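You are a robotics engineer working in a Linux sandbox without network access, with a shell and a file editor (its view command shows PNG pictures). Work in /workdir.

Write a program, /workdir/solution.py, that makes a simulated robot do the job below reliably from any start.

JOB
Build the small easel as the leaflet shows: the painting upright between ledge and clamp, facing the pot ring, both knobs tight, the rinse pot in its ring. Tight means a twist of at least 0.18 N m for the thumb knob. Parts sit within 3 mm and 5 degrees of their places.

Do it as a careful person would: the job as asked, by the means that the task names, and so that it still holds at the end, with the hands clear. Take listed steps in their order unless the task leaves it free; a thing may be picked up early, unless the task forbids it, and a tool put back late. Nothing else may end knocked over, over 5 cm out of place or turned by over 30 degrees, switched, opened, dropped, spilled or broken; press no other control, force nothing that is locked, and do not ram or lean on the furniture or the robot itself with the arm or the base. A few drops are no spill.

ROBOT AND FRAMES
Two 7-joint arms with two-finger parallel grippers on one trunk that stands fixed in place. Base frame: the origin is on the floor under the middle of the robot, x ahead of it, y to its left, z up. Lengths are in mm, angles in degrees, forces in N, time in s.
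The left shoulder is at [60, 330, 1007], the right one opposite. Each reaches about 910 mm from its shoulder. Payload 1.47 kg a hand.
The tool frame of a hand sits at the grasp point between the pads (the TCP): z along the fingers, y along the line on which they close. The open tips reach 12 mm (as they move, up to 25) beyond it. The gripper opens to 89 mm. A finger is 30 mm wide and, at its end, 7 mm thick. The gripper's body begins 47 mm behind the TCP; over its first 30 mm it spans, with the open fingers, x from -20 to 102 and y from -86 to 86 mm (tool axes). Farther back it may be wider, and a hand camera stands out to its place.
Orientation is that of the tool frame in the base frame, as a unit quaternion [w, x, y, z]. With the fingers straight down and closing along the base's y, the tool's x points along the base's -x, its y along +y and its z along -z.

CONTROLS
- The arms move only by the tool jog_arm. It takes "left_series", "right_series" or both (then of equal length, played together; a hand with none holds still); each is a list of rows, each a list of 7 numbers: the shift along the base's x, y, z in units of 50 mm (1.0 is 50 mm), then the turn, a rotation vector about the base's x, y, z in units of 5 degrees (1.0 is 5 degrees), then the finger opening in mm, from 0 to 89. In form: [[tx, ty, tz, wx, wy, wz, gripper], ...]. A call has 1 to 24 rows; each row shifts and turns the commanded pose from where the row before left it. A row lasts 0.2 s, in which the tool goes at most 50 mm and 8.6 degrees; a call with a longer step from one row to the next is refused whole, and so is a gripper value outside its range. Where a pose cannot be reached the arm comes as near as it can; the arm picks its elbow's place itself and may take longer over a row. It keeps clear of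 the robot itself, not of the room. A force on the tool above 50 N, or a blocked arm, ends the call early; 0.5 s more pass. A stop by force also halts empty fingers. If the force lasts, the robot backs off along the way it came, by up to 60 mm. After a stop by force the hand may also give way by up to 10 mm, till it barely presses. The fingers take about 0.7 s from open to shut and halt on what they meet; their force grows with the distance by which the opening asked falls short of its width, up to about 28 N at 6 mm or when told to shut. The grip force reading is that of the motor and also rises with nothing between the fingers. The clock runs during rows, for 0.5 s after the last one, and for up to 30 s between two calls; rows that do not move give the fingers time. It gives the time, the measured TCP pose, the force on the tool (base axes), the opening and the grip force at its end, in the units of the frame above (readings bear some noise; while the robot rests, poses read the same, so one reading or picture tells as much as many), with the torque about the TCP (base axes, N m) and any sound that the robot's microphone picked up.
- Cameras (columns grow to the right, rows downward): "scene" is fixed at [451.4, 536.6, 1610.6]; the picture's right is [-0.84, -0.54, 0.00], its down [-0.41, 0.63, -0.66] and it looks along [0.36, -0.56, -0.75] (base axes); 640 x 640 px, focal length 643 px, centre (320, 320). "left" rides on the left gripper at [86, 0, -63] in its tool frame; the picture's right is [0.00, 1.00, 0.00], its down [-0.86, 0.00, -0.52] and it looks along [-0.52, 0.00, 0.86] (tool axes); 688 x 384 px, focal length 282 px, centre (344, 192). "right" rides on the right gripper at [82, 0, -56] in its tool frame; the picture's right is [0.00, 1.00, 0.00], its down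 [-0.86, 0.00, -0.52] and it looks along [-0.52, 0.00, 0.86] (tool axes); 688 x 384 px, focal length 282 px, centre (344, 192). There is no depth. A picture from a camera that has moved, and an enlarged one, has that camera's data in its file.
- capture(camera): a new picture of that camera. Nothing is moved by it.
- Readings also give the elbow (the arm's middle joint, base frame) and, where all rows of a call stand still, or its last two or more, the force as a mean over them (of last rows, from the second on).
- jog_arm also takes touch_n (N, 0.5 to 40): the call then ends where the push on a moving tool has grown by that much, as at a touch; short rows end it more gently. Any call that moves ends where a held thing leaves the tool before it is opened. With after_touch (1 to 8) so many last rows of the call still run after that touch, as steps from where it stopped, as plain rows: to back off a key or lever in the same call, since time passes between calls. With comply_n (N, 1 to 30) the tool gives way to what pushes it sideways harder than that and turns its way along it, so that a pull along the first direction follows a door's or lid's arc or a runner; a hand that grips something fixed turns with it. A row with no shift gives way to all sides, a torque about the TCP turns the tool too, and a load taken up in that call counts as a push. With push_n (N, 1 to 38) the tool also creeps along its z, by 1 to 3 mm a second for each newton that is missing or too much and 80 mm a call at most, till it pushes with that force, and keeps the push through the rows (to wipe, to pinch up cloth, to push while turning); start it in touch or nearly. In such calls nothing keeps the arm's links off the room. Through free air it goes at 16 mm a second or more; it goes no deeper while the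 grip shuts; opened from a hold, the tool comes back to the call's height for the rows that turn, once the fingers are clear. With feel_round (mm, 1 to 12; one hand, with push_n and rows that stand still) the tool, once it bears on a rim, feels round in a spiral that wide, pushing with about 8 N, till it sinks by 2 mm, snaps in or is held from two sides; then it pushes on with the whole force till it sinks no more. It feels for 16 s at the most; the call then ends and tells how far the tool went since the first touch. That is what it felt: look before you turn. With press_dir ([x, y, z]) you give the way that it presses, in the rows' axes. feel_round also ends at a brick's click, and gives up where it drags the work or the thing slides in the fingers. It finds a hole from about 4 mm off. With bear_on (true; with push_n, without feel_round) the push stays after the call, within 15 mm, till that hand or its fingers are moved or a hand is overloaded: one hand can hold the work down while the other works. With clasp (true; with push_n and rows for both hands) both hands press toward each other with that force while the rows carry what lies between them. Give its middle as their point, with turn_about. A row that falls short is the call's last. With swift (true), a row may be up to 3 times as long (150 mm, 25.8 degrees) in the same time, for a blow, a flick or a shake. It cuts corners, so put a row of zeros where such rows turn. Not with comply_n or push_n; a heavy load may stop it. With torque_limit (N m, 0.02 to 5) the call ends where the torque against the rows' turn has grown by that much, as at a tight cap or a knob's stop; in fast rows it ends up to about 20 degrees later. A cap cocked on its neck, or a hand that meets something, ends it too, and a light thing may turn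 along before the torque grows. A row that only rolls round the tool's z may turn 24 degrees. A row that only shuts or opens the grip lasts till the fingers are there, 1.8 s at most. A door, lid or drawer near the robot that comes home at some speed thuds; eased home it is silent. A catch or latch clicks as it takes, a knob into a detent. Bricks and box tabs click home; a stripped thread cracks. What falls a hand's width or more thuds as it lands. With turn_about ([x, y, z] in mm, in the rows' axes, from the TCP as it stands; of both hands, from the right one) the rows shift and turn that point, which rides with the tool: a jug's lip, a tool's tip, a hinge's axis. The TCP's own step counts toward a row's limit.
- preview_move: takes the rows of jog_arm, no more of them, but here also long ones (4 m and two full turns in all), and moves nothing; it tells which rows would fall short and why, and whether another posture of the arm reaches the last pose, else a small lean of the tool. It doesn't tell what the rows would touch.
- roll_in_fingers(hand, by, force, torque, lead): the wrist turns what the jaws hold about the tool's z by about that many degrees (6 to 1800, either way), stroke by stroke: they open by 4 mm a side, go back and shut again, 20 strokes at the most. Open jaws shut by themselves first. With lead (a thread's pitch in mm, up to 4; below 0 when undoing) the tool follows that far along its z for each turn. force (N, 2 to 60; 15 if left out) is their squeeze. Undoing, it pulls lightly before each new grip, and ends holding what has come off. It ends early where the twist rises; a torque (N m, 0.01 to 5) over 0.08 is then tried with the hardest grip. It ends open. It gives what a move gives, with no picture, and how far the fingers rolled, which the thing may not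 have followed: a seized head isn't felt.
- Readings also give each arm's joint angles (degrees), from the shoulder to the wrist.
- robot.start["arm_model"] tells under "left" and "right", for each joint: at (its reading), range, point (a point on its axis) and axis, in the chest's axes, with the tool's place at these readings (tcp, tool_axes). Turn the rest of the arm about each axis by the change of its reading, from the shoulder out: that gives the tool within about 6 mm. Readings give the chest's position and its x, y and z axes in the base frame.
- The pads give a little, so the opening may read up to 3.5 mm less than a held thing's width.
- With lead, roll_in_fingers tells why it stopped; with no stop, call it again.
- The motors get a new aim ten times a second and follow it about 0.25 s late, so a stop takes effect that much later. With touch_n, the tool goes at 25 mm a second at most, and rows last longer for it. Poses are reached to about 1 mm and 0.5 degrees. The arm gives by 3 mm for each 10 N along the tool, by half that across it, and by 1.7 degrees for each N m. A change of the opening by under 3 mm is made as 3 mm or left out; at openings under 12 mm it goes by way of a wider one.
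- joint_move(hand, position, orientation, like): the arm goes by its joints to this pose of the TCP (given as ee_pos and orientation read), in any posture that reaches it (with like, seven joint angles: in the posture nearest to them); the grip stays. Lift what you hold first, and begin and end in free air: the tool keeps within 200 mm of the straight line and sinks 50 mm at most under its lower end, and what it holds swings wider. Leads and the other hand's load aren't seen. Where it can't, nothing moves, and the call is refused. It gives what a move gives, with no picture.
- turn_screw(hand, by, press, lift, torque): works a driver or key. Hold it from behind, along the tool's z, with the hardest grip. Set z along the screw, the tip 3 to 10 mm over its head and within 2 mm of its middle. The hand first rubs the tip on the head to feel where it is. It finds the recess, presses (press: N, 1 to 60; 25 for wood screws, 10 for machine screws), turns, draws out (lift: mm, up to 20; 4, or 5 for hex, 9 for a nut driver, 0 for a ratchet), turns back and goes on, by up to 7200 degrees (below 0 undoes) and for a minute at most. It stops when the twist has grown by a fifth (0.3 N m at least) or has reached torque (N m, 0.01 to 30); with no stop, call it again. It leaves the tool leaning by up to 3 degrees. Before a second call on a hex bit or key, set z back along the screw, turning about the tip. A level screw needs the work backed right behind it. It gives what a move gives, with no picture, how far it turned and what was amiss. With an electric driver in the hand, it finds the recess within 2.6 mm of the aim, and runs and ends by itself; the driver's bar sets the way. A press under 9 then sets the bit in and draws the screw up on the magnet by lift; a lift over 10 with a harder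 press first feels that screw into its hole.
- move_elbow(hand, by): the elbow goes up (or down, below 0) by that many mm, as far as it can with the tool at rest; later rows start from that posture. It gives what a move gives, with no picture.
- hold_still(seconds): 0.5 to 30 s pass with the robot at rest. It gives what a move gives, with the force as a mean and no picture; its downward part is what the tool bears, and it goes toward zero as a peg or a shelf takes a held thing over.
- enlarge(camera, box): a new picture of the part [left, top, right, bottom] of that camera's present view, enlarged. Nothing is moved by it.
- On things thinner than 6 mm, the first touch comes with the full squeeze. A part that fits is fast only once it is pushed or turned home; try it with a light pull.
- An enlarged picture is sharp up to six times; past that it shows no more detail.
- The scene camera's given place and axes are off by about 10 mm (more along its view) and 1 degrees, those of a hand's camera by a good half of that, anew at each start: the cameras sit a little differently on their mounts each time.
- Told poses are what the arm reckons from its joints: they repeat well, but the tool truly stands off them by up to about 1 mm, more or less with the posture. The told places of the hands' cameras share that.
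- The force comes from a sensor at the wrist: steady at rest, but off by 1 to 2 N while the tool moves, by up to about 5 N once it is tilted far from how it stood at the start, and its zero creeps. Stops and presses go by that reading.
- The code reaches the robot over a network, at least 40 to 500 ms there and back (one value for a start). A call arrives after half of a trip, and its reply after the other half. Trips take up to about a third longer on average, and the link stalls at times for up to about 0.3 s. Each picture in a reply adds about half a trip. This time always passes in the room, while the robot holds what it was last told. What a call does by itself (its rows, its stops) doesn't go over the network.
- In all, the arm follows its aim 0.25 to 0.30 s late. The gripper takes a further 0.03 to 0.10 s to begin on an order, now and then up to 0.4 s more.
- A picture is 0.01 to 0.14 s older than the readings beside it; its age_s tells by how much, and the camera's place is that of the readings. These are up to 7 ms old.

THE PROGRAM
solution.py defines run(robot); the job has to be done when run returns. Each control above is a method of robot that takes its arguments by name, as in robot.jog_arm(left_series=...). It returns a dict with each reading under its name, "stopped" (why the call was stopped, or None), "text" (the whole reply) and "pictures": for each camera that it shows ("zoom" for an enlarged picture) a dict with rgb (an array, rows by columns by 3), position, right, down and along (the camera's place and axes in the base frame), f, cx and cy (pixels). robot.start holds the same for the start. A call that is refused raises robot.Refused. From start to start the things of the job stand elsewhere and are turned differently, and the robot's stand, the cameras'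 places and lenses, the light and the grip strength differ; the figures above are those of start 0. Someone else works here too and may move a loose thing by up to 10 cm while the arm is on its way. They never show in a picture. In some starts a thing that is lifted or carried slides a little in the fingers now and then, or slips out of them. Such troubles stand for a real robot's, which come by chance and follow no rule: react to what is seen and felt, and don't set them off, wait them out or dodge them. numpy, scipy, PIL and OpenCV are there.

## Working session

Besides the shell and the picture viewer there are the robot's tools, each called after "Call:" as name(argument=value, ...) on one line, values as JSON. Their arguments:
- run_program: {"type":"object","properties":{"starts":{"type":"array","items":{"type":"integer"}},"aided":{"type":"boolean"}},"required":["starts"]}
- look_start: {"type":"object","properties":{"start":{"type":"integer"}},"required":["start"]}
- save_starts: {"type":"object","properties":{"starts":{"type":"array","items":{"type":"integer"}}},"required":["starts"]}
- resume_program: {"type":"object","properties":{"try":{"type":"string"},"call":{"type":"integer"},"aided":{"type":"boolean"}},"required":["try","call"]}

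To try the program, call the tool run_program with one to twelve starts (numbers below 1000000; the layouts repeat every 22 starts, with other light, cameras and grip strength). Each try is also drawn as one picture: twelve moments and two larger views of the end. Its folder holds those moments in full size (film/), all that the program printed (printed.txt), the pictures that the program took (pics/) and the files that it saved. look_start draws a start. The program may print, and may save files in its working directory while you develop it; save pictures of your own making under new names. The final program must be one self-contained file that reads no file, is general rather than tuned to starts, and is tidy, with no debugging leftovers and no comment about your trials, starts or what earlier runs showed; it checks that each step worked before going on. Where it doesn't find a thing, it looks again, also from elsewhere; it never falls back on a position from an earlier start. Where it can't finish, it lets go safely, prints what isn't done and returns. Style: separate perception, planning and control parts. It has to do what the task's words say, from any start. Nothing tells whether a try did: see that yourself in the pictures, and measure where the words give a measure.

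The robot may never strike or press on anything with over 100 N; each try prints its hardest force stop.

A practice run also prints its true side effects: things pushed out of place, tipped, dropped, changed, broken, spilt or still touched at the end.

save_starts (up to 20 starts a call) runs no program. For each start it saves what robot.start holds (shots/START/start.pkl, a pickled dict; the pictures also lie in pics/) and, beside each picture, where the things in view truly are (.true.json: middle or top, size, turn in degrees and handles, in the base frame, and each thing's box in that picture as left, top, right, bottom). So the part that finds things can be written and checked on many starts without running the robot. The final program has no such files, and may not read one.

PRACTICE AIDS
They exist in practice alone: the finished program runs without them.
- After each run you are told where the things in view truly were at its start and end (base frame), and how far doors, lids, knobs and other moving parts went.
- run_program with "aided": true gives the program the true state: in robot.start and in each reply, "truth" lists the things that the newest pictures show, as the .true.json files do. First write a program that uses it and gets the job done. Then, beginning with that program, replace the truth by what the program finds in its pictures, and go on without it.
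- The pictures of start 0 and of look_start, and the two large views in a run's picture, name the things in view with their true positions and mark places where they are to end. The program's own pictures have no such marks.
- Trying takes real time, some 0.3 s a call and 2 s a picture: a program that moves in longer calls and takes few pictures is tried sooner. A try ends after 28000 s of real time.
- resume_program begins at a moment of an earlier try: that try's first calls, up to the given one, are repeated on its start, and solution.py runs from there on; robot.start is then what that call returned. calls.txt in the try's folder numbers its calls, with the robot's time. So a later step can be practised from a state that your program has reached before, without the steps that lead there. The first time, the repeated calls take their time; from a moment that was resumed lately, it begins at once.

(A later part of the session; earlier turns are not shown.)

```bash
cd /workdir/dev; cat src/32_search.py src/50_control.py
```

```text
def some(rows, most):
    picks = np.linspace(0, len(rows) - 1, min(most, len(rows))).round().astype(int)
    return rows[picks] if isinstance(rows, np.ndarray) else [rows[k] for k in picks]


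def paint_match(views, shape, poses, most=40):
    """For poses (n, 4, 4), how well the colours of the shape's lit faces agree with the pictures."""
    skin = shape.skin
    lit = ((skin[:, 3:6] @ poses[0, 2, :3] > .4)
           | np.isin(skin[:, 6], [list(PAINTS).index(paint) for paint in UPRIGHT_PAINTS]))
    skin, R = some(skin[lit], most), poses[:, :3, :3].transpose(0, 2, 1)
    points, normals = skin[:, :3] @ R + poses[:, None, :3, 3], skin[:, 3:6] @ R
    total, count = np.full(len(poses), .3), np.ones(len(poses))
    for view in views if len(skin) else []:
        pixels = view.project(points)[0]
        seen = view.is_free(pixels) & (((view.T[:3, 3] - points) * normals).sum(-1) > 0)
        total += (view.read(view.paint_maps(), skin[:, 6].astype(int), pixels) * seen).sum(1)
        count += seen.sum(1)
    return total / count


def edge_match(views, samples, poses, slack):
    """For poses (n, 4, 4), how well each view's edge samples lie on edges, to `slack` mm."""
    total, count = np.zeros(len(poses)), np.zeros(len(poses))
    for view, edges in zip(views, samples):
        if len(edges):
            points, tangents, facing = outline(edges, poses, view.T[:3, 3])
            pixels, depth = view.project(points)
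            along = view.project(points + tangents)[0] - pixels
            layer = np.round(np.arctan2(along[..., 1], along[..., 0]) * 8 / np.pi).astype(int) % 8
            seen = facing & view.is_free(pixels)
            maps = view.edge_maps(slack * view.f / np.median(depth[:, 0]))
            total += (view.read(maps, layer, pixels) * seen).sum(1) / 255
            count += seen.sum(1)
    return total / (count + .08 * max(map(len, samples)) + 1)


def jittered(poses, axes, pivot, sizes, n, chance):
    """Each pose and n - 1 others near it, shifted along the axes and turned about its pivot."""
    x = chance.normal(size=(len(poses), n, 6)) * sizes
    x[:, 0] = 0
    x, poses = x.reshape(-1, 6), np.repeat(poses, n, 0)
    spot = poses[:, :3, :3] @ pivot + poses[:, :3, 3] + x[:, :3] @ axes.T
    spin = Rotation.from_rotvec(np.radians(x[:, 3:]) @ axes.T).as_matrix()
    poses[:, :3, :3] = spin @ poses[:, :3, :3]
    poses[:, :3, 3] = spot - poses[:, :3, :3] @ pivot
    return poses


def best_apart(poses, scores, pivot, most, distance):
    """The numbers of the best poses that are not alike."""
    order = np.argsort(-scores)[:40 * most]
    marks = np.c_[poses[order, :3, :3] @ pivot + poses[order, :3, 3],
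                  poses[order, :3, :3].reshape(-1, 9) * 25]
    kept, left = [], np.ones(len(order), bool)
    while left.any() and len(kept) < most:
        k = left.argmax()
        kept.append(order[k])
        left &= norm(marks - marks[k], axis=1) > distance
    return kept


def climb(score, poses, axes, pivot, sizes, slack, tries):
    """Improves each of the poses by ever smaller chance steps; gives them with their scores."""
    chance = np.random.default_rng(1)
    for share in (1, .65, .4, .25, .15):
        near = jittered(poses, axes, pivot, np.multiply(sizes, share), tries, chance)
        scores = score(near, max(slack * share, .8)).reshape(len(poses), tries)
        poses = near[scores.argmax(1) + tries * np.arange(len(poses))]
    return poses, scores.max(1)


def candidates(views, shape, rest, spots, boxes, most):
    """The likeliest poses, best first, of a shape that rests on a spot and beside the boxes."""
    period = 360 / (sum(S[2, 2] > 0 for S in shape.same) if abs(rest[2, 2]) > .99 else 1)
    step = np.clip(900 / shape.radius, 7.5, 22.5)
    upward = shape.edges[(shape.edges[:, 6:9] + shape.edges[:, 9:12]) @ rest[2, :3] > -1.5]

    def score(poses, slack, n=90):
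        edges = edge_match(views, [some(upward, n)] * len(views), poses, slack)
        return edges * (.15 + paint_match(views, shape, poses, n // 3))

    kept, scores = [], []
    for yaw in np.arange(0, period - 1, step):
        poses = moved(turn(Z, yaw) @ rest, spots)
        poses = poses[np.argsort(-paint_match(views, shape, poses, 9))[:max(len(spots) // 5, 300)]]
        room = box_distances(carried(poses, some(shape.balls, 7))[..., :3], boxes).min((1, 2))
        kept.append(poses[room > -2])
        scores.append(score(kept[-1], 7, 44) if len(kept[-1]) else [])
    poses, scores = np.concatenate(kept), np.concatenate(scores)
    if not len(poses):
        return poses
    poses = poses[best_apart(poses, scores, shape.middle, 10 * most, 14)]
    poses, scores = climb(score, poses, np.eye(3), shape.middle, (5, 5, 0, 0, 0, step / 2), 5, 14)
    return poses[best_apart(poses, scores, shape.middle, most, 12)]


Find = namedtuple("Find", "weight quality share thing")
USUAL_WAY, ANY_WAY = slice(1), slice(None)      # which of a part's ways of lying are tried
FOUND = .45     # the least quality, of 1, of a part that counts as seen


def judge(views, model, screens, trust=.3):
    """Fits a model and tells how well it then agrees with the views, and how much they show of it.

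    `trust` is what its edges count for where its colours are wrong, as they are in a shadow.
    """
    fit(views, [model], screens, (3, 2, 1.2))
    paint = paint_match(views, model.shape, model.T[None])[0]
    quality = model.support * min(1, trust + .85 * paint) * model.seen / (model.seen + 8)
    share = model.seen / len(model.shape.edges)
    return Find((quality - .3) * share, quality, share, Thing(model.thing.kind, model.T))


def finds(views, kind, spots, known, rests=USUAL_WAY, most=4):
    """Where a part may rest on the spots, beside the known things; best first."""
    shape, found = SHAPES[kind], []
    boxes = [box((0, 0, 0), (1, 1, 1))] + [b for thing in known for b in thing.boxes()]
    screens = [b for thing in known for b in solids_of(thing.shape, thing.T)]
    for k, rest in list(enumerate(shape.rests))[rests]:
        level = spots + Z * STAND_FOOT * (kind == "painting" and k == 0)
        for T in candidates(views, shape, rest, level, boxes, most):
            find = judge(views, on_table(Thing(kind, T), 4, 4), screens)
            if not any(overlap(find.thing, other) for other in known):
                found.append(find._replace(weight=find.weight - .04 * bool(k) * find.share))
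    return sorted(found, key=lambda find: -find.weight)


def grid(lo, hi, step=9., height=TABLE_Z):
    return np.mgrid[lo[0]:hi[0]:step, lo[1]:hi[1]:step, height:height + 1].reshape(3, -1).T


def overlap(a, b):
    """Whether two things would take up the same room."""
    return min(clearance(carried(a.T, a.shape.balls), b.boxes()),
               clearance(carried(b.T, b.shape.balls), a.boxes())) < -4


def search(views, kinds, spots, known, rests=USUAL_WAY):
    """Finds parts of these kinds (a kind is named once for each) that lie beside the known things."""
    wanted, found = list(kinds), []
    while wanted:
        best = [find for kind in dict.fromkeys(wanted)
                for find in finds(views, kind, spots, known + found, rests)[:1]
                if find.quality > FOUND and find.share > .8]
        if not best:
            break
        for find in sorted(best, key=lambda find: -find.weight):
            if not any(overlap(find.thing, other) for other in found):
                wanted.remove(find.thing.kind)
                found.append(find.thing)
    return found


def find_table_edge(views):
    """How far ahead the table begins, where that is farthest."""
    x, y = np.mgrid[380:620:3., -400:201:20.]
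    points = np.stack([x, y, np.full(x.shape, TABLE_Z)], -1)
    total, count = np.zeros(x.shape), np.full(x.shape, .1)
    for view in views:
        pixels = view.project(points)[0]
        seen = view.is_free(pixels)
        total += view.read(view.paint_maps(), list(PAINTS).index("table"), pixels) * seen
        count += seen
    wood = (total / count).mean(1)
    return x[8 + np.argmax([wood[k:k + 8].mean() - wood[k - 8:k].mean() for k in range(8, len(x) - 8)]), 0]


def wobble(view):
    """Lets a view stand a little off its told pose, as a hand's pose does."""
    size = .1 if view.camera == "scene" else 1
    return Freedom(*[.6 * size] * 3, *[.06 * size] * 3), view.first


def fit_lenses(world, views, models, reaches, offsets=None):
    """Fits the models together with how each camera sits on its mount.

    `offsets` are first guesses of how far off each view is, as moves in the base frame.
    """
    lenses = {camera: Freedom(10, 10, 20, 1.2, 1.2, 1.2) for camera in world.lens_errors}
    for view, offset in zip(views, offsets or [np.eye(4)] * len(views)):
        view.first = view.told @ world.lens_errors[view.camera]
        view.links = [(lenses[view.camera], view.first), wobble(view)]
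        view.links[1][0].x = step_between(np.eye(4), inv(view.first) @ offset @ view.first)
    fit(views, models, reaches=reaches)
    for camera, lens in lenses.items():
        world.lens_errors[camera] = world.lens_errors[camera] @ twist(lens.x)
    for hand, arm in world.arms.items():
        arm.lens_error = world.lens_errors[hand]
    for view in views:
        view.first, view.links = view.T, []
    for model in models:
        model.thing.T = model.T


def find_base(view):
    """The base as one view alone shows it, or None."""
    base = finds([view], "base", grid((540, -330), (900, 160), 12), [], most=2)[0].thing
    model = Model(base, (Freedom(20, 20, 20, 2, 2, 2), pose(base.middle)))
    fit([view], [model], reaches=(8, 6, 4, 3, 2, 1.5, 1))
    return Thing("base", model.T) if model.support > .62 and model.seen > 120 else None


def calibrate(world, views):
    """Finds the base, and from it how the cameras sit; None if the views do not agree on it."""
    found = [(view, find_base(view)) for view in views]
    found = [(view, base) for view, base in found if base]
    if any(sum(view.camera == hand for view, _ in found) < 2 for hand in HANDS):
        return None
    middles = np.array([base.middle for _, base in found])
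    typical = found[norm(middles - np.median(middles, 0), axis=1).argmin()][1].T
    base = Thing("base", flat(typical))
    found = [(view, own) for view, own in found if apart(own.T, base.T)[1] < 8]
    model = on_table(base, 20, 4)
    fit_lenses(world, [view for view, _ in found], [model], (1.5, 1.5, 1, 1),
               [base.T @ inv(own.T) for _, own in found])
    for view in views:
        view.first = view.told @ world.lens_errors[view.camera]
    return base if model.support > .6 else None


# ======================================================================================
# Control
# ======================================================================================
REST = np.array([-10, -20, 0, 125, 0, 50, 0.])      # a posture above and short of the table


class Refusal(Trouble):
    """The robot would not take an order."""


def tool_pose(reply, hand):
    w, x, y, z = reply[hand + "_orientation"]
    return pose(reply[hand + "_ee_pos"], Rotation.from_quat([x, y, z, w]).as_matrix())


class Control:
    """Sends orders to the robot and keeps the world's arms up to date."""

    def __init__(self, robot):
        self.robot, start = robot, robot.start
        self.world = World({
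            hand: Arm(hand, start["arm_model"][hand], start["chest position"],
                      inv(tool_pose(start, hand)) @ camera_pose(start["pictures"][hand]))
            for hand in HANDS})
        self.planner = Planner(self.world)
        self.asked_gap = dict.fromkeys(HANDS, FULL_GAP)
        self.note(start)

    def note(self, reply):
        for hand, arm in self.world.arms.items():
            if hand + "_ee_pos" in reply:
                arm.T, arm.q = tool_pose(reply, hand), np.array(reply[hand + "_joint angles"])
                arm.gap = float(np.clip(reply[hand + "_finger_gap"], 0, FULL_GAP))
                arm.force = np.array(reply[hand + "_wrist_force"])
                if arm.held:
                    arm.held.T = arm.T @ arm.in_hand

    def call(self, name, **arguments):
        try:
            reply = getattr(self.robot, name)(**arguments)
        except self.robot.Refused as refusal:
            raise Refusal(f"{name} refused: {refusal}") from None
        self.note(reply)
        for arm in self.world.arms.values():
            if arm.lost_hold():
                raise Trouble(f"the {arm.held.kind} slipped out of the {arm.name} hand")
        return reply

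    def go(self, arm, goal, room=None):
        """Moves an arm through free air to a posture; the other arm makes way where it must.

        `room` is balls that cover what the arm needs there.
        """
        other = self.world.arms[OTHER[arm.name]]
        if room is None:
            room = np.vstack([arm.link_balls(goal), carried(arm.forward(goal)[0], arm.load_balls())])
        if gap_between(other.balls(), room) < 25:
            self.travel(other, REST)
        if not (self.travel(arm, goal) or self.travel(other, REST) and self.travel(arm, goal)):
            raise Trouble(f"no free way for the {arm.name} arm")

    def travel(self, arm, goal):
        """Follows a free way to a posture; tells whether there was one."""
        refused = []
        for _ in range(6):
            way = [] if np.abs(goal - arm.q).max() < 1 else self.planner.way(arm, goal, refused)
            if way is None:
                break
            if all(self.swing(arm, q, refused) for q in way):
                return True
        return False

    def swing(self, arm, q, refused):
        """Moves straight in the joints; tells whether the arm got there, and notes a refusal."""
        T = arm.forward(q)[0]
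        x, y, z, w = Rotation.from_matrix(T[:3, :3]).as_quat()
        try:
            reply = self.call("joint_move", hand=arm.name, position=T[:3, 3].tolist(),
                              orientation=[w, x, y, z], like=q.tolist())
        except Refusal:
            refused.append((arm.q, q))
            return False
        if reply["stopped"]:
            raise Trouble(f"the {arm.name} arm was stopped: {reply['stopped']}")
        return np.abs(arm.q - q).max() < 15

    def rows(self, arm, rows, **options):
        """Plays rows of (shift, turn, opening); tells why they were cut short, if they were."""
        for k in range(0, len(rows), 24):
            series = (np.array(rows[k:k + 24]) / [50, 50, 50, 5, 5, 5, 1]).tolist()
            reply = self.call("jog_arm", **{arm.name + "_series": series}, **options)
            if reply["stopped"]:
                return reply["stopped"]
        return None

    def glide(self, arm, *poses, pace=20., gap=None, **options):
        """Moves the tool along straight lines through the poses, `pace` mm to a row."""
        if gap is not None:
            self.asked_gap[arm.name] = float(np.clip(gap, 0, FULL_GAP))
        rows = []
        for A, B in zip((arm.T,) + poses, poses):
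            step = step_between(A, B)
            n = int(max(norm(step[:3]) / pace, norm(step[3:]) / min(pace / 2, 7))) + 1
            rows += [np.r_[step / n, self.asked_gap[arm.name]]] * n
        return self.rows(arm, rows, **options)

    def grip(self, arm, gap):
        self.asked_gap[arm.name] = float(np.clip(gap, 0, FULL_GAP))
        self.rows(arm, [np.r_[np.zeros(6), self.asked_gap[arm.name]]])

    def close_on(self, arm, thing, grasp):
        """Shuts the fingers on a part; they centre and square it. Tells whether they hold it."""
        off = step_between(np.eye(4), inv(thing.T @ grasp.T) @ arm.T) * [1, 0, 1, 0, 1, 0]
        self.grip(arm, 0)
        if not -(9 if thing.kind == "painting" else 3.5) < arm.gap - grasp.width < 3:
            return False
        arm.held, arm.held_gap, arm.in_hand = thing, arm.gap, inv(grasp.T @ twist(off))
        thing.T, thing.place = arm.T @ arm.in_hand, None
        return True

    def release(self, arm, gap):
        arm.held = None
        self.grip(arm, gap)
```

```bash
cd /workdir/dev; cat src/40_planning.py
```

```text
# ======================================================================================
# Planning: grasps, postures and free ways
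# ======================================================================================
Grasp = namedtuple("Grasp", "T width cost")             # T: the tool in the part's frame
Route = namedtuple("Route", "poses postures out cost")  # in to a seat, then out by the shift `out`
Move = namedtuple("Move", "arm thing grasp seat pick place cost hook", defaults=[None])
OPEN_TO_PICK, OPEN_TO_LEAVE = 22., 14.      # the fingers open this much beyond a part's width
LIFT = 55.


class Seat:
    """A pose that a part has or is to get, and the way into it as shifts from that pose."""

    def __init__(self, T, way=(Z * LIFT,), on_table=True, straight=False):
        self.T, self.way, self.on_table = T, list(way), on_table
        self.straight = straight    # the tool has to point along the part's axis
        self.up = unit(way[-1])

    def turned(self, S):
        return Seat(self.T @ S, self.way, self.on_table, self.straight)

    def shifts(self, spacing=45.):
        return spread(self.way + [np.zeros(3)], spacing)


def seat_for(world, kind, number):
    """The seat of a part on the easel as it now stands; there are two each for some kinds."""
    base = world.one("base").T
    if kind == "pot":
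        return Seat(base @ RING, [Z * 40, Z * 20], False)
    if kind == "mast":
        T = (base @ MAST_FRAME @ shift(MAST_X * (1, -1)[number], 0, -17) @ turn(X, -MAST_PLAY)
             @ shift(z=-16.7))
        return Seat(T, [T[:3, 2] * 62, T[:3, 2] * 41], False)
    masts = {mast.place: mast.T for mast in world.all("mast") if mast.mounted}
    feet, marks = (np.array([apply(masts[k], Z * z) for k in (0, 1)])
                   for z in (0, max(HEIGHTS[kind], MAST_WOOD)))
    if kind in ("spacer", "knob"):
        feet, marks = feet[[number]], marks[[number]]
    up = unit(marks.mean(0) - feet.mean(0))
    T = frame(feet.mean(0) + up * HEIGHTS[kind], base[:3, 1], up)
    if kind == "painting":
        return Seat(T @ shift(y=-18), [up * 35 - T[:3, 1] * 25, up * 15], False)
    clear = MAST_TIP + 6 - HEIGHTS[kind]
    return Seat(T, [up * (clear + 16), up * clear], False, kind == "knob")


def entry_of(thing, seat):
    """The point to look at when a part is about to go into its seat."""
    middle = apply(seat.T, thing.shape.middle) + seat.way[-1]
    return middle - seat.up * dict(mast=130, painting=50).get(thing.kind, 15)


def spread(points, spacing):
    """Points along a broken line, its corners included."""
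    return np.array([points[0]] + [a + (b - a) * t for a, b in zip(points, points[1:]) for t in
                                   np.linspace(0, 1, int(norm(b - a) / spacing) + 2)[1:]])


def padded(balls):
    """Balls with a margin that grows with their size: the fingers are known best."""
    return balls + np.clip(balls[..., 3:] * .3, 1.5, 12) * [0, 0, 0, 1]


def strain(q):
    """How awkward postures are."""
    beyond = np.maximum(0, np.maximum(EASY_LOW - q, q - EASY_HIGH))
    return ((beyond / 13) ** 2).sum(-1) + (q[..., 2] / 90) ** 2 + (q[..., 4] / 200) ** 2


def stretch_cost(arm, T):
    """A quick guess at the strain of tool poses, from the wrist's distance alone."""
    axis = T[..., :3, 2]
    v = arm.shoulder - T[..., :3, 3] + (LINKS[5, 2] + LINKS[6, 2]) * axis
    far = np.hypot((v * axis).sum(-1), norm(np.cross(v, axis), axis=-1) + LINKS[5, 0])
    cost = (np.maximum(far - 600, 0) / 25) ** 2 + (np.maximum(330 - far, 0) / 40) ** 2
    return np.where(far < 646, cost, np.inf)


def grasps_of(shape, arm, grips=None):
    """The ways to hold a part, rated by how much of the pads bears and how far from its middle."""
    grasps = []
    for axis, width, points in grips or shape.grips:
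        tip = finger_tip(width)
        around = frame((0, 0, 0), Z if abs(axis[2]) < .9 else X, axis)
        aims = [around[:3, :3] @ heading(angle) for angle in np.arange(0, 360, 7.5)]
        T = np.array([frame((0, 0, 0), side * axis, aim) for aim in aims for side in (-1, 1)])
        T = np.concatenate([moved(T, point - (tip - depth) * T[:, :3, 2])
                            for point in points for depth in (-11, -8, -4, 0, 4, 8, 13)])
        pads = np.array([(x, 0, tip - z, 0) for x in np.arange(-14, 15, 2)
                         for z in np.arange(1, 32, 2)], float)
        spots = carried(T, pads)[..., :3]
        bears = box_distances(spots, shape.boxes).min(-1) < 0
        count = np.maximum(bears.sum(1), 1)
        lever = norm((spots * bears[..., None]).sum(1) / count[:, None] - shape.middle, axis=1)
        aside = (pads[:, 0] * bears).sum(1) / count
        cost = (1 + (lever / 70) ** 2) * 100 / count + (aside / 8) ** 2
        body = arm.hand_balls(width)
        free = clearance(carried(T, padded(body[body[:, 2] < tip - 45])), shape.boxes) > 0
        grasps += [Grasp(T[k], width, cost[k]) for k in np.flatnonzero(free & (count >= 28))]
    return grasps


class Planner:
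    """Works out where the arms can go in the world as it is believed to be."""

    def __init__(self, world):
        self.world = world
        self.known_grasps = {}
        self.chance = np.random.default_rng(0)

    def grasps(self, thing):
        if thing.kind not in self.known_grasps:
            self.known_grasps[thing.kind] = grasps_of(thing.shape, self.world.arms["left"])
        return self.known_grasps[thing.kind]

    def ways_out(self, seat, T):
        """Shifts by which open hands at the poses T might leave a seat."""
        up = np.broadcast_to(seat.up, T[..., :3, 2].shape)
        if seat.on_table:
            return [up * LIFT]
        back = -T[..., :3, 2]
        aside = back - up * (back * up).sum(-1, keepdims=True)
        return [back * 60, unit(unit(aside) + .5 * up) * 65]

    def rate_hands(self, arm, thing, seat, grasps):
        """For each grasp, a guess at the cost of the hand at a seat, and its best way out."""
        others = self.world.boxes(without=[thing])
        everything = others + thing.boxes(seat.T)
        T = seat.T @ np.array([grasp.T for grasp in grasps])
        widths = np.array([grasp.width for grasp in grasps])
        shifts = seat.shifts(25.)
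        cost = stretch_cost(arm, moved(T[:, None], shifts[[0, -1]])).max(1)
        cost[T[:, 2, 2] > .3] = np.inf
        if seat.straight:   # turned so that the wrist has half a turn of screwing before it
            away = unit(seat.T[:3, 3] - arm.shoulder)
            cost[(T[:, :3, 2] @ seat.T[:3, 2] > -.999) | (T[:, :3, 1] @ away < .5)] = np.inf
        outs = np.zeros((len(T), 3))
        for width in set(widths):
            shut = padded(arm.hand_balls(width))
            opened = padded(arm.hand_balls(width + (OPEN_TO_PICK if seat.on_table else OPEN_TO_LEAVE)))
            left = np.flatnonzero(np.isfinite(cost) & (widths == width))
            room = np.full(len(T), 99.)
            for balls, v, boxes in [(shut, shifts[-1], others), (opened, shifts[-1], everything)] + [
                    (shut, v, others) for v in shifts[:-1]]:
                if len(left):
                    room[left] = np.minimum(room[left], clearance(carried(moved(T[left], v), balls), boxes))
                    cost[left[room[left] < 0]] = np.inf
                    left = left[room[left] >= 0]
            best = np.full(len(left), -np.inf)
            for out in self.ways_out(seat, T[left]) if len(left) else []:
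                gaps = [clearance(carried(moved(T[left], out * t), opened), everything)
                        for t in (.2, .45, .7, 1)]
                usable = (np.min(gaps, 0) >= 0) & np.isfinite(stretch_cost(arm, moved(T[left], out)))
                better = usable & (gaps[-1] > best)
                best[better], outs[left[better]] = gaps[-1][better], out[better]
            cost[left] += np.where(best > 4, .5 / (1 + room[left]), np.inf)
        return cost, outs

    def chain(self, arm, poses, near=None, start=None):
        """The best postures along tool poses, and their cost; None where there are none."""
        def worth(q):
            return strain(q) + (0 if near is None else (np.abs(q - near).max(-1) / 160) ** 2)
        q = arm.inverse(poses[0]) if start is None else np.array([start])
        q = q[np.argsort(worth(q))[:60:5]]
        if not len(q):
            return None
        chains, fine = [], np.ones(len(q), bool)
        for T in poses:
            q, arrived = arm.follow(q, T)
            fine &= arrived & ((q > JOINT_LOW + 4) & (q < JOINT_HIGH - 4)).all(1) & (q[:, 3] > 27)
            if not fine.any():
                return None
            chains.append(q)
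        chains = np.stack(chains, 1)[fine]
        room = clearance(padded(arm.link_balls(chains))[..., 3:, :], self.world.boxes()).min(1)
        cost = worth(chains[:, 0]) / 2 + strain(chains).max(1) / 2 + 8 / (4 + np.maximum(room, 0))
        cost[(room < 0) | (chains[:, 0, 3] > 150) | (chains[:, 0, 5] > 120)] = np.inf
        return (chains[cost.argmin()], cost.min()) if np.isfinite(cost.min()) else None

    def route(self, arm, seat, G, out, near=None, start=None):
        """The postures for going into a seat, with the tool at G in the part's frame, and out."""
        poses = moved(seat.T @ G, np.vstack([seat.shifts(), out / 2, out]))
        found = self.chain(arm, poses, near, start)
        return found and Route(poses, found[0], out, found[1])

    def options(self, arm, thing, seat, grasps):
        """Every (cost, grasp, way out) that suits the hand at a seat, best first."""
        cost, outs = self.rate_hands(arm, thing, seat, grasps)
        return sorted(((cost[k] + grasps[k].cost, grasps[k], outs[k])
                       for k in np.flatnonzero(np.isfinite(cost))), key=lambda option: option[0])

    def direct_move(self, thing, seat, origin=None, grasps=None, turns=None, enough=8):
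        """The best way to bring a part into a seat with one grasp, or None."""
        origin, pairs = origin or Seat(thing.T), []
        for arm in self.world.arms.values():
            picks = self.options(arm, thing, origin, grasps or self.grasps(thing))[:400]
            for S in (turns or thing.shape.same) if picks else []:
                goal = seat.turned(S)
                cost, outs = self.rate_hands(arm, thing, goal, [pick[1] for pick in picks])
                pairs += [(picks[k][0] + cost[k], arm, picks[k][1], goal, picks[k][2], outs[k])
                          for k in np.flatnonzero(np.isfinite(cost))]
        moves, tried = [], []
        for guess, arm, grasp, goal, up, out in sorted(pairs, key=lambda pair: pair[0]):
            ends = np.r_[(origin.T @ grasp.T)[:3, :3].ravel(), (goal.T @ grasp.T)[:3, :3].ravel(),
                         grasp.T[:3, 3] / 150, arm.sense]
            if tried and norm(np.array(tried) - ends, axis=1).min() < .2:
                continue
            tried.append(ends)
            pick = self.route(arm, origin, grasp.T, up)
            place = pick and self.route(arm, goal, grasp.T, out, near=pick.postures[-1])
            if place:
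                moves.append(Move(arm, thing, grasp, goal, pick, place, guess + pick.cost + place.cost))
            if len(moves) >= enough or len(tried) >= 60:
                break
        return min(moves, key=lambda move: move.cost, default=None)

    def adjusting(self, thing, seat):
        """The move that takes hold of a mounted part and sets it right in its seat, or None."""
        lifted = [seat.up * 3]
        return self.direct_move(thing, Seat(seat.T, lifted, False, seat.straight),
                                Seat(thing.T, lifted, False), turns=[np.eye(4)])

    def placing(self, arm, seat):
        """The move that brings what an arm holds into a seat, or None."""
        grasp = Grasp(inv(arm.in_hand), arm.gap, 0.)
        for cost, _, out in self.options(arm, arm.held, seat, [grasp]):
            place = self.route(arm, seat, grasp.T, out, near=arm.q)
            return place and Move(arm, arm.held, grasp, seat, None, place, cost + place.cost)
        return None

    def spare_places(self, thing, most=30):
        """Poses on free parts of the table, those in easy reach of both arms first."""
        shape, boxes = thing.shape, self.world.boxes(without=[thing])[1:]
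        spots = grid((self.world.table_edge + 50, -520), (800, 340), 20)
        reach = np.max([norm(spots - arm.shoulder, axis=1) for arm in self.world.arms.values()], 0)
        rests = shape.rests[ANY_WAY if shape.rest_like(thing.T) and thing.kind != "painting" else USUAL_WAY]
        places = []
        for spot in spots[np.argsort(reach)]:
            T = (pose(spot) @ turn(Z, self.chance.uniform(0, 360))
                 @ rests[self.chance.integers(len(rests)) * (len(places) % 2)])
            balls = carried(T, shape.balls)
            if (balls[:, 0].min() > self.world.table_edge + 25 and clearance(balls, boxes) > 30
                    and all(sum(apart(T, other)) > 50 for other in places)):
                places.append(T)
                if len(places) == most:
                    break
        return places

    def relay(self, thing, seat):
        """A move to a place on the table from which a part can be brought into its seat, or None."""
        def uprightness(T):
            return max((T @ S)[2, :3] @ thing.shape.rests[0][2, :3] for S in thing.shape.same)
        righting = None
        for T in self.spare_places(thing):
            first = self.direct_move(thing, Seat(T), enough=3)
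            if first and self.direct_move(thing, seat, Seat(T), enough=1):
                return first
            if first and uprightness(T) > uprightness(thing.T) + .5:
                righting = righting or first
        return righting

    def putting_down(self, arm):
        """A move that sets down what an arm holds on a free part of the table, or None."""
        for T in self.spare_places(arm.held, 120):
            for S in arm.held.shape.same:
                move = self.placing(arm, Seat(T @ S))
                if move:
                    return move
        return None

    def towing(self, base):
        """A move that drags the base by its ring toward the robot, or None."""
        boxes = self.world.boxes(without=[base])[1:]
        grasps = grasps_of(base.shape, self.world.arms["left"], RING_GRIPS)
        goals = [moved(base.T, (-60, y, 0)) for y in (0, 10, -10, 20, -20)]
        goal = max(goals, key=lambda T: min(clearance(carried(T, base.shape.balls), boxes), 15))
        return self.direct_move(base, Seat(goal), grasps=grasps)

    def hook(self, move, front, tilt):
        """The route on which the far finger tips the painting forward into a move's grasp."""
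        arm, T, G = move.arm, move.thing.T, move.grasp.T
        others, best = self.world.boxes(without=[move.thing]), None
        dip = 130 - apply(G, [(x, 0, finger_tip(50)) for x in (-16, 16)])[:, 2].min()
        corner = shift(0, -front * 8.5, 130)
        for pitch, gap in itertools.product(tilt + np.arange(0, 36, 6), (44, 56, 68, 80)):
            start = (T @ corner @ turn(X, -front * pitch) @ inv(corner)
                     @ moved(G, (0, front * (gap / 2 - 11), dip - 17)))
            poses = [moved(start, Z * z) for z in (LIFT, 25, 10)]
            poses = np.array(poses + [blend(start, move.pick.poses[-3], t) for t in np.linspace(0, 1, 5)]
                             + list(move.pick.poses[-2:]))
            hand = carried(poses, arm.hand_balls(gap))
            if clearance(hand[:4], move.thing.boxes()).min() > 1.5 and clearance(hand, others).min() > 10:
                found = self.chain(arm, poses, near=move.pick.postures[0])
                if found and (not best or found[1] + pitch / 30 + gap / 60 < best[0].cost):
                    best = Route(poses, found[0], move.pick.out, found[1] + pitch / 30 + gap / 60), gap
        return best

    def tilting_move(self, painting, seat):
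        """The move for a painting that is out of reach till it is tipped forward with its stand."""
        to_robot = self.world.arms["right"].shoulder - painting.middle
        front = np.sign(to_robot @ painting.T[:3, 1])
        pivot, moves = shift(0, front * 35, -STAND_FOOT), []
        for tilt in range(6, 33, 4):
            T = painting.T @ pivot @ turn(X, -front * tilt) @ inv(pivot)
            move = self.direct_move(painting, seat, Seat(T, [T[:3, 2] * LIFT]), enough=4)
            hook = move and self.hook(move, front, tilt)
            if hook:
                cost = move.cost - move.pick.cost + hook[0].cost + tilt / 8
                moves.append(move._replace(pick=hook[0], hook=hook[1], cost=cost))
        return min(moves, key=lambda move: move.cost, default=None)

    def next_move(self, things, seat):
        """The best move that brings one of the things into the seat, or else nearer to that."""
        for plan in (self.direct_move, self.tilting_move, self.relay):
            moves = [plan(thing, seat) for thing in things
                     if plan != self.tilting_move or thing.kind == "painting"]
            if any(moves):
                return min(filter(None, moves), key=lambda move: move.cost)
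        raise Trouble(f"the {things[0].kind} cannot be reached")
```

```bash
cd /workdir/dev; cat src/45_ways.py src/60_eyes.py
```

```text
    def room(self, arm, q):
        """The least gap that an arm and its load have in the postures q (n, 7)."""
        hand = carried(arm.forward(q)[0], arm.load_balls())
        balls = np.concatenate([arm.link_balls(q)[:, 3:], hand], 1)
        other = self.world.arms[OTHER[arm.name]].balls()
        return np.minimum(clearance(balls, self.world.boxes()),
                          gap_between(balls[:, balls[0, :, 3] > 7], other[other[:, 3] > 7]) - 15)

    def via_postures(self, arm, ends, extra):
        """Postures to pass through: above and behind both ends, and some chosen by chance."""
        found = []
        for q in ends:
            T = arm.forward(q)[0]
            inward = unit((arm.shoulder - T[:3, 3]) * [1, 1, 0])
            for v in (Z, Z + inward, inward + Z / 3, -T[:3, 2]):
                at = np.array([q])
                for distance in (40, 80, 130, 190, 260):
                    at, arrived = arm.follow(at, moved(T, unit(v) * distance))
                    if not arrived[0]:
                        break
                    found.append(at[0])
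            found += [q + np.array([0, -lift, 0, bend, 0, wrist, 0])
                      for lift in (15, 30, 45) for bend in (-10, 15) for wrist in (0, lift - bend)]
        mix = self.chance.uniform(0, 1, (extra, 1)) + self.chance.normal(0, .25, (extra, 7))
        found += list(ends[0] + (ends[1] - ends[0]) * mix + self.chance.normal(0, 16, (extra, 7))
                      + [0, -8, 0, 0, 0, 0, 0])
        A, B = arm.forward(np.array(ends))[0]
        for t in self.chance.uniform(0, 1, extra):
            aside = self.chance.uniform((-200, -200, 0), (100, 200, 0))
            q = arm.inverse(moved(blend(A, B, t), aside + Z * self.chance.exponential(90)))
            found += list(q[np.argsort(norm(q - ends[0] - (ends[1] - ends[0]) * t, axis=1))[:1]])
        q = np.array(found)
        q = q[((q > JOINT_LOW + 5) & (q < JOINT_HIGH - 5)).all(1) & (q[:, 5] < 118)
              & (q[:, 3] > 32) & (q[:, 3] < 150)]
        return q[self.room(arm, q) > 15]

    def leg_cost(self, arm, a, b, margin):
        """What a straight move in the joints costs beyond its length; infinite if it is not free."""
        for spacing in (9, 1.5):
            t = np.linspace(0, 1, int(np.abs(b - a).max() / spacing) + 3)[:, None]
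            q = a + (b - a) * t
            T = arm.forward(q)[0]
            p, room = T[:, :3, 3], self.room(arm, q)
            wanted = np.minimum(margin, np.minimum(room[0] - 2 + .15 * norm(p - p[0], axis=1),
                                                   room[-1] - 2 + .15 * norm(p - p[-1], axis=1)))
            if ((room < wanted).any() or p[:, 2].min() < min(p[0, 2], p[-1, 2]) - 40
                    or norm(p - p[0] - (p[-1] - p[0]) * t, axis=1).max() > 180):
                return np.inf
        cost = 2 * max(0, 30 - np.percentile(room, 30))
        if arm.held:    # should it slip, it is to land on the table, and from no great height
            load = (T @ arm.in_hand @ np.r_[arm.held.shape.middle, 1])[:, :3]
            cost += 2 * max(0, self.world.table_edge + 35 - load[:, 0].min())
            cost += .3 * max(0, load[:, 2].max() - max(load[0, 2], load[-1, 2]))
            if arm.held.kind == "pot":
                cost += 300 * max(0, .9 - (T @ arm.in_hand)[:, 2, 2].min())
        return cost

    def way(self, arm, goal, refused=()):
        """Postures that lead from where the arm is to the goal by free straight moves, or None.

        Moves like the `refused` pairs of postures are left out.
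        """
        for extra, margin in ((20, 22), (60, 18), (160, 12)):
            q = np.vstack([arm.q, goal, self.via_postures(arm, [arm.q, goal], extra)])
            weights = 45 + norm((q[:, None] - q) * [1, 1, .8, .8, .5, .5, .3], axis=-1)
            for a, b in refused:
                weights[np.ix_(np.abs(q - a).max(1) < 12, np.abs(q - b).max(1) < 12)] = np.inf
            checked = np.eye(len(q), dtype=bool)
            while True:
                spent = (checked.sum() - len(q)) / (2 * (250 + 5 * extra))
                guessed = np.where(checked, weights, weights * (1 + 3 * spent) if spent < 1 else np.inf)
                before = dijkstra(np.where(np.isfinite(guessed), guessed, 0), indices=0,
                                  return_predecessors=True)[1]
                if before[1] < 0:
                    break
                nodes = [1]
                while nodes[0]:
                    nodes.insert(0, before[nodes[0]])
                legs = [(i, j) for i, j in zip(nodes, nodes[1:]) if not checked[i, j]]
                if not legs:
                    return q[nodes[1:]]
                for i, j in legs:
                    weights[i, j] = weights[j, i] = weights[i, j] + self.leg_cost(arm, q[i], q[j], margin)
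                    checked[i, j] = checked[j, i] = True
        return None

    def escape(self, arm):
        """The shift that best takes a hand away from what is close round it, or None if it is free."""
        boxes, balls, back = self.world.boxes(), arm.load_balls(), -arm.T[:3, 2]
        if clearance(carried(arm.T, balls), boxes) > 15:
            return None

        def worth(v):
            poses = moved(arm.T, np.outer((.2, .45, .7, 1), v))
            gaps = clearance(carried(poses, balls), boxes)
            return gaps[-1] + 10 * np.minimum(gaps, 0).sum() - min(stretch_cost(arm, poses[-1]), 200)
        return max(60 * unit([back, back + Z, Z, unit(back * [1, 1, 0]) + Z / 2]), key=worth)

    def aiming(self, arm, target, toward, distance, roll=0., dip=20.):
        """The tool pose whose camera sees the target from that side, `dip` off the tool's axis."""
        z = -unit(toward)
        up = Z if abs(z[2]) < .97 else unit((target - arm.shoulder) * [1, 1, 0])
        R = (frame((0, 0, 0), np.cross(z, up), z) @ turn(Z, roll) @ turn(Y, dip))[:3, :3]
        return pose(target - z * distance - R @ arm.lens[:3, 3], R)

    def route_balls(self, arm, route, gap=FULL_GAP):
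        """Balls that cover an arm all along a route."""
        balls = np.concatenate([arm.link_balls(route.postures),
                                carried(route.poses, arm.hand_balls(gap))], 1).reshape(-1, 4)
        return balls[balls[:, 3] > 7]

    def lookout(self, arm, target, worth, distances=(300,), avoid=None, elevations=(20, 35, 50, 70)):
        """The best posture from which the arm's camera sees the target.

        `worth` rates a camera pose; the arm keeps off the balls `avoid`.
        """
        poses = np.array([self.aiming(arm, target, heading(azimuth) + Z * np.tan(np.radians(elevation)),
                                      distance, roll, dip)
                          for azimuth in range(0, 360, 20) for elevation in elevations
                          for distance in distances
                          for roll, dip in ((0, 25), (-50, 25), (50, 25), (0, 10))])
        cost, hand = stretch_cost(arm, poses), arm.load_balls()
        poses, cost = poses[cost < 2], cost[cost < 2]
        balls = carried(poses, hand[hand[:, 3] > 7])
        free = clearance(balls, self.world.boxes()) > 40
        if avoid is not None:
            free &= gap_between(balls, avoid) > 45
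        rated = sorted(((c / 2 - worth(T @ arm.lens), k) for k, (T, c) in enumerate(zip(poses, cost))
                        if free[k]))
        best = (np.inf, None)
        for guess, k in rated[:60]:
            if guess > best[0] - .2:
                break
            found = self.chain(arm, [poses[k]], near=arm.q)
            if found and guess + found[1] / 2 < best[0]:
                links = arm.link_balls(found[0][0])
                if avoid is None or gap_between(links, avoid) > 35:
                    best = (guess + found[1] / 2, found[0][0])
        return best[1]

    def watching(self, move):
        """The posture in which the other arm best sees a move's end and is out of its way; or None."""
        arm, seat = move.arm, move.seat
        target, T = entry_of(move.thing, seat), move.place.poses[0]
        hand = np.vstack([carried(T, arm.hand_balls(move.grasp.width)),
                          arm.link_balls(move.place.postures[0])])
        boxes = self.world.solids(without=[move.thing])
        points = target + np.array(list(itertools.product((-25, 0, 25), repeat=3)))
        own = unit(apply(T @ arm.lens, (0, 0, 0)) - target)

        def worth(C):
            v = unit(C[:3, 3] - target)
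            return (4 * (1 - hidden(points, C[:3, 3], boxes, hand).mean())
                    + 1.5 * norm(np.cross(v, own)) - 1.5 * abs(v[2] - .45))
        avoid = np.vstack([self.route_balls(arm, move.place), arm.balls()]
                          + ([self.route_balls(arm, move.pick)] if move.pick else [])
                          + ([np.r_[apply(T, Z * -95), 115]] if seat.straight else []))
        return self.lookout(self.world.arms[OTHER[arm.name]], target, worth, (280, 350), avoid)

    def working_places(self, base):
        """Free places for the base, best first, from which both arms reach all along the masts."""
        others = [thing for thing in self.world.things if thing is not base]
        boxes = [b for thing in others for b in thing.boxes()]
        handles = np.array([np.r_[thing.middle, 8 if thing.shape.radius > 60 else 20]
                            for thing in others if not thing.mounted])
        rim = apply(shift(z=8), [(x, y, 0) for x in np.linspace(-120, 120, 25) for y in (-92, 92)]
                    + [(x, y, 0) for x in (-120, -60, 0, 60, 120) for y in np.linspace(-92, 92, 19)])
        rated = []
        for x, y, yaw in itertools.product(range(575, 636, 10), range(-140, -39, 6), range(0, 31, 5)):
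            T = shift(x, y, TABLE_Z) @ turn(Z, yaw)
            edge = apply(T, rim)
            room = box_distances(edge, boxes).min()
            elbow_room = (box_distances(handles[:, :3], base.boxes(T)).min(1) - handles[:, 3]).min()
            overhang = self.world.table_edge - edge[:, 0].min()
            far_knob = T @ MAST_FRAME @ shift(MAST_X, 4, MAST_TIP + 25) @ turn(X, 179)
            cost = (3 * min(stretch_cost(arm, far_knob) for arm in self.world.arms.values())
                    + ((x - 600) / 15) ** 2 + ((y + 75) / 25) ** 2 + ((yaw - 23) / 8) ** 2
                    + (max(0, 16 - room) / 4) ** 2 + (max(0, 36 - elbow_room) / 5) ** 2
                    + (max(0, overhang - 10) / 12) ** 2)
            if room > 6 and np.isfinite(cost):
                rated.append((cost, T))
        return [T for _, T in sorted(rated, key=lambda place: place[0])]


# ======================================================================================
# Looking: takes the pictures and keeps the world's things where they show them
# ======================================================================================
TABLE_AREA = (490, -640), (1000, 480)


class Eyes:
    """Knows from where to look, and what to make of the views."""

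    def __init__(self, control):
        self.control, self.world, self.planner = control, control.world, control.planner
        self.first_pictures = control.robot.start["pictures"]
        self.used = {hand: [] for hand in HANDS}    # camera poses that were looked from

    def whole(self, camera, picture=None):
        picture = picture or self.control.call("capture", camera=camera)["pictures"][camera]
        view = View(picture, camera, self.world)
        colour = view.measure_table()
        if colour is not None:
            view.table_colour = self.world.table_colours[camera] = colour
        return view

    def close_up(self, camera, point, size):
        """An enlarged view round a point, about `size` mm high."""
        picture, arm = self.first_pictures[camera], self.world.arms.get(camera)
        C = arm.T @ arm.lens if arm else camera_pose(picture) @ self.world.lens_errors[camera]
        local, full = apply(inv(C), point), np.array(np.shape(picture["rgb"])[1::-1])
        share = size * picture["f"] / max(local[2], 1) / full[1]
        if share > .9:
            return self.whole(camera)
        half = full / 2 * max(share, 1 / 6)
        middle = np.clip(local[:2] / local[2] * picture["f"] + full / 2, half, full - half)
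        corners = np.r_[middle - half, middle + half].round().astype(int).tolist()
        reply = self.control.call("enlarge", camera=camera, box=corners)
        return View(reply["pictures"]["zoom"], camera, self.world)

    def move_to_see(self, hand, points, distances, elevations, without=()):
        """Brings a hand's camera where it sees the points from a new side; tells whether it could."""
        arm, target = self.world.arms[hand], points.mean(0)
        boxes, balls = self.world.solids(without), self.world.arms[OTHER[hand]].balls()
        steepness = np.sin(np.radians(np.median(elevations)))

        def worth(C):
            novelty = min([apart(C, E)[1] + apart(C, E)[0] / 8 for E in self.used[hand][-4:]] + [60])
            return (novelty / 20 - 4 * abs(unit(C[:3, 3] - target)[2] - steepness)
                    - 4 * hidden(points, C[:3, 3], boxes, balls).mean())
        q = self.planner.lookout(arm, target, worth, distances, balls, elevations)
        if q is None or not self.control.travel(arm, q):
            return False
        self.used[hand].append(arm.T @ arm.lens)
        return True

    def look_down(self, hand, spot, distances):
        """Views of a spot on the table: one, or none."""
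        points = grid(np.subtract(spot, 60), np.add(spot, 61), 30, TABLE_Z + 10)
        return [self.whole(hand)] if self.move_to_see(hand, points, distances, (45, 60, 75)) else []

    def look_at(self, things, poses):
        """Views of parts on the easel that may have any of the poses."""
        points = np.vstack([apply(T, some(thing.shape.balls[:, :3], 8)) for thing, T in zip(things, poses)])
        middle, span = points.mean(0), max(norm(np.ptp(points, axis=0)) * 1.2, 160)
        views = [self.close_up(hand, middle, span) for hand in HANDS
                 if self.move_to_see(hand, points, (320, 390), (20, 35, 50), things)]
        return views + [self.close_up("scene", middle, span + 200)]

    def look_round(self):
        """Views of the table's middle and views of its two halves."""
        middle, halves, scene = [], [], self.whole("scene")
        spots = dict(left=[(680, 230), (620, 180)], right=[(740, -400), (660, -380)])
        halves += self.look_down("right", spots["right"][0], (380, 440))
        for hand, spot in (("left", spots["left"][0]), ("right", spots["right"][1])):
            for distance in (300, 370, 330):
                middle += self.look_down(hand, (690, -100), (distance,))
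            halves += self.look_down(hand, spot, (380, 440))
        halves += self.look_down("left", spots["left"][1], (380, 440))
        return middle, [scene] + halves

    def survey(self):
        """Finds how the cameras sit and where everything lies."""
        world = self.world
        at_start = [self.whole(camera, picture) for camera, picture in self.first_pictures.items()]
        for arm in world.arms.values():
            self.control.grip(arm, 15)
        for _ in range(3):
            middle, views = self.look_round()
            base = calibrate(world, [view for view in middle + views[:1] if view.table_colour is not None])
            if base:
                break
        else:
            raise Trouble("the base is not to be seen")
        for view in at_start + views:
            view.first = view.told @ world.lens_errors[view.camera]
        world.things, base.place = [base], 0
        world.table_edge = find_table_edge([view for view in at_start + views + middle
                                            if view.table_colour is not None])
        views += middle[::3]
        world.things += search(views, ["leaflet"], grid((780, -100), (1200, 400), 16), world.things)
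        self.add_missing(views, grid(*TABLE_AREA))
        parts = [thing for thing in world.things if thing.kind not in ("leaflet", "stand")]
        fit_lenses(world, list({id(view): view for view in views + middle}.values()),
                   [on_table(thing, 3, 3) for thing in parts], (2, 1.5, 1, 1))
        self.find_missing()
        world.unseen = []

    def add_missing(self, views, spots, rests=USUAL_WAY):
        """Searches the views for the parts that are not yet found."""
        on_plate = box_distances(spots + Z * 5, self.world.one("base").boxes()[:1])[:, 0] < 0
        spots = spots + np.outer(on_plate, Z * PLATE)
        for kinds in self.world.missing():
            for thing in search(views, kinds, spots, self.world.things, rests):
                self.world.things.append(thing)
                if thing.kind == "painting" and not self.world.all("stand"):
                    self.world.things.append(Thing("stand", thing.T @ shift(z=-STAND_FOOT)))

    def find_missing(self, near=None):
        """Looks again, from new sides, for the parts that are not found: first near a given point."""
        if near is not None and self.world.missing():
            near = np.clip(near[:2], np.add(TABLE_AREA[0], 60), (820, 330))
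            views = [view for hand in HANDS for view in self.look_down(hand, near, (330, 420, 520))]
            views.append(self.close_up("scene", np.r_[near, TABLE_Z], 500))
            self.add_missing(views, grid(np.maximum(near - 200, TABLE_AREA[0]), near + 200), ANY_WAY)
        for x in (620, 780):
            if self.world.missing():
                views = []
                for hand, y in (("left", 260), ("right", -420), ("left", 20), ("right", -200)):
                    views += self.look_down(hand, (x, y), (380, 460))
                views.append(self.whole("scene"))
                self.add_missing(views, grid(*TABLE_AREA), ANY_WAY)

    def relocate(self, thing, views, radius):
        """Sets a standing thing to its best match within the radius; tells whether there is one."""
        known = self.world.standing(without=[thing] + self.world.all("stand") * (thing.kind == "painting"))
        if thing.kind == "base":
            known = [other for other in known if not other.mounted]
        screens = [b for other in known for b in solids_of(other.shape, other.T)]
        screens += self.world.solids(without=self.world.standing())
        middle, k = thing.middle, thing.shape.rest_like(thing.T)
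        spots = grid(middle - radius, middle + radius + 1, 6 if radius < 60 else 9)
        options = [judge(views, on_table(thing, 4, 4), screens, .7)]
        options += finds(views, thing.kind, spots, known, slice(k, k + 1), most=3)
        best = max(options, key=lambda find: find.weight + .03 * (find is options[0]))
        if best.quality < FOUND:
            return False
        T = min((best.thing.T @ S for S in thing.shape.same), key=lambda T: apart(T, thing.T)[1])
        if thing.kind in ("knob", "pot"):
            T = frame(T[:3, 3], thing.T[:3, 1], T[:3, 2])
        change = T @ inv(thing.T)
        for other in self.world.things:
            if (other is thing or thing.kind == "base" and other.mounted or thing.kind == "painting"
                    and other.kind == "stand" and norm(other.middle - thing.middle) < 80):
                other.T = change @ other.T
        return True

    def refresh(self, views, without=()):
        """Checks that the things in view still stand where they did, and follows those that do not."""
        for thing in self.world.standing(without):
            if thing.kind == "base" or not (thing.mounted or thing.kind in ("stand", "leaflet")):
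                find = judge(views, on_table(thing, 3, 3), self.world.solids(without=[thing]), .7)
                if find.share > .35 and find.quality < .3:
                    self.relocate(thing, views, 130)

    def before_pick(self, arm, thing):
        """Finds exactly where the part under a hand lies."""
        views = [self.whole(arm.name), self.whole("scene")]
        self.refresh(views, without=[thing])
        if not (self.relocate(thing, views, 30) or self.relocate(thing, views, 130)):
            if thing.kind != "base":
                self.world.things.remove(thing)
            raise Trouble(f"the {thing.kind} is not where it was")

    def between_fingers(self, arm, thing):
        """Whether a part is still there now that the hand has come down on it."""
        model = on_table(thing, 2, 2)
        fit([self.whole(arm.name)], [model], self.world.solids(without=[thing]), (2, 1.2))
        return model.support > .3 or model.seen < 15

    def views_of(self, point, size, arm):
        """Views of a point by the easel: from the working arm, the other arm and the scene camera."""
        base = self.world.one("base")
        span = norm(point - base.middle) + 260
        return [self.whole(arm.name), self.close_up(OTHER[arm.name], point, size),
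                self.close_up("scene", (point + base.middle) / 2, span)]

    def easel_models(self, doubtful):
        """Models of the mounted parts; they slide together, lean together, and each has its play."""
        base = self.world.one("base")
        slide = Freedom(3, 3, .8, .1, .1, 1), pose(base.middle)
        lean = Freedom(0, 0, 0, .3, .3, .5), base.T @ MAST_FRAME
        models = [Model(base, slide)]
        for thing in self.world.things:
            if thing.kind == "mast":
                play = Freedom(0, 0, 0, .3, .3, 1), thing.T @ shift(z=17)
            elif thing in doubtful:
                play = Freedom(3, 3, 3, 4, 4, 4), pose(thing.middle)
            else:
                play = Freedom(.7, .7, .4, 1, 1, 1.5), pose(thing.middle)
            if thing.mounted and thing is not base:
                on_masts = thing.kind not in ("pot", "spacer", "ledge")
                models.append(Model(thing, play, *[lean] * on_masts, slide))
        return models

    def fit_easel(self, views, extra=(), doubtful=()):
        """Fits the easel, and further models, to the views; gives the models with the base first."""
        screens = self.world.solids(without=[thing for thing in self.world.things if thing.mounted]
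                                    + [model.thing for model in extra])
        for _ in range(2):
            for view in views[1:]:
                view.links = [(Freedom(.6, .6, .6, .06, .06, .06), view.first)]
            models = self.easel_models(doubtful) + list(extra)
            fit(views, models, screens)
            base = models[0]
            if base.support > .45 or base.seen < 40:
                return models
            if not self.relocate(base.thing, views, 130):
                break
        raise Trouble("the easel is not where it was")

    def slid_in_hand(self, arm, views, shape):
        """The pose that best suits a held part which may have slid between the pads."""
        screens = self.world.solids(without=[arm.held])
        samples = [some(shape.edges[in_sight(view, shape, arm.held.T, screens)], 160) for view in views]
        poses, scores = climb(lambda poses, slack: edge_match(views, samples, poses, slack),
                              np.repeat(arm.held.T[None], 8, 0), arm.T[:3, :3],
                              apply(inv(arm.in_hand), (0, 0, 15)), (7, 0, 7, 0, 9, 0), 5, 40)
        return poses[scores.argmax()]

    def before_placing(self, arm, point):
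        """Finds exactly how a hand holds its part, and how the easel stands to it."""
        thing = arm.held
        shape = SQUEEZED_PAINTING if thing.kind == "painting" else thing.shape
        views = self.views_of(point, 170 if shape.radius < 60 or thing.kind == "mast" else 260, arm)
        fits = []
        for T in (thing.T, self.slid_in_hand(arm, views, shape)):
            model = Model(thing, (Freedom(3, .4, 3, .6, 3, .6), arm.T))
            model.first, model.shape = T, shape
            fits.append(self.fit_easel(views, [model]))
        models = fits[1] if fits[1][-1].support > fits[0][-1].support + .03 else fits[0]
        for model in models[:-1]:
            model.thing.T = model.T
        if models[-1].support < FOUND and models[-1].seen > 25:
            raise Trouble(f"the {thing.kind} is not seen in the hand")
        thing.T, arm.in_hand = models[-1].T, inv(arm.T) @ models[-1].T

    def examine(self, views, things):
        """Finds how parts sit on the easel; gives their models, which tell how well they are seen."""
        models = self.fit_easel(views, doubtful=things)
        for model in models:
            if model.support > FOUND or model.seen < 25 or model.thing not in things:
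                model.thing.T = model.T
        return [model for model in models if model.thing in things]

    def after_placing(self, arm, thing):
        """Finds how a part that a hand has just left sits; tells whether it is seen there."""
        own, = self.examine(self.views_of(thing.middle, max(120, 2.4 * thing.shape.radius), arm), [thing])
        return own.support > FOUND or own.seen < 25

    def find_on_easel(self, kind, number):
        """Looks for a lost part in its seat, or caught on the way down to it."""
        seat = seat_for(self.world, kind, number)
        thing, screens = Thing(kind, seat.T), self.world.solids()
        poses = moved(seat.T, np.outer(np.arange(0, norm(seat.way[-1]) - 8, 4), seat.up))
        views = self.look_at([thing] * 2, poses[[0, -1]])
        options = []
        for T in poses:
            play = Freedom(1.5, 1.5, 2, 4, 4, 2), pose(apply(T, thing.shape.middle))
            options.append(judge(views, Model(Thing(kind, T), play), screens, .7))
        best = max(options, key=lambda find: find.quality)
        if best.quality > .58:
            best.thing.place = number
            self.world.things.append(best.thing)

    def last_look(self):
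        """Finds how all parts sit; gives those that are in view and yet not seen in their places."""
        parts = [thing for thing in self.world.things if thing.mounted and thing.kind != "base"]
        models = self.examine(self.look_at(parts, [thing.T for thing in parts]), parts)
        return [model.thing for model in models if model.support < .35 and model.seen > 60]
```

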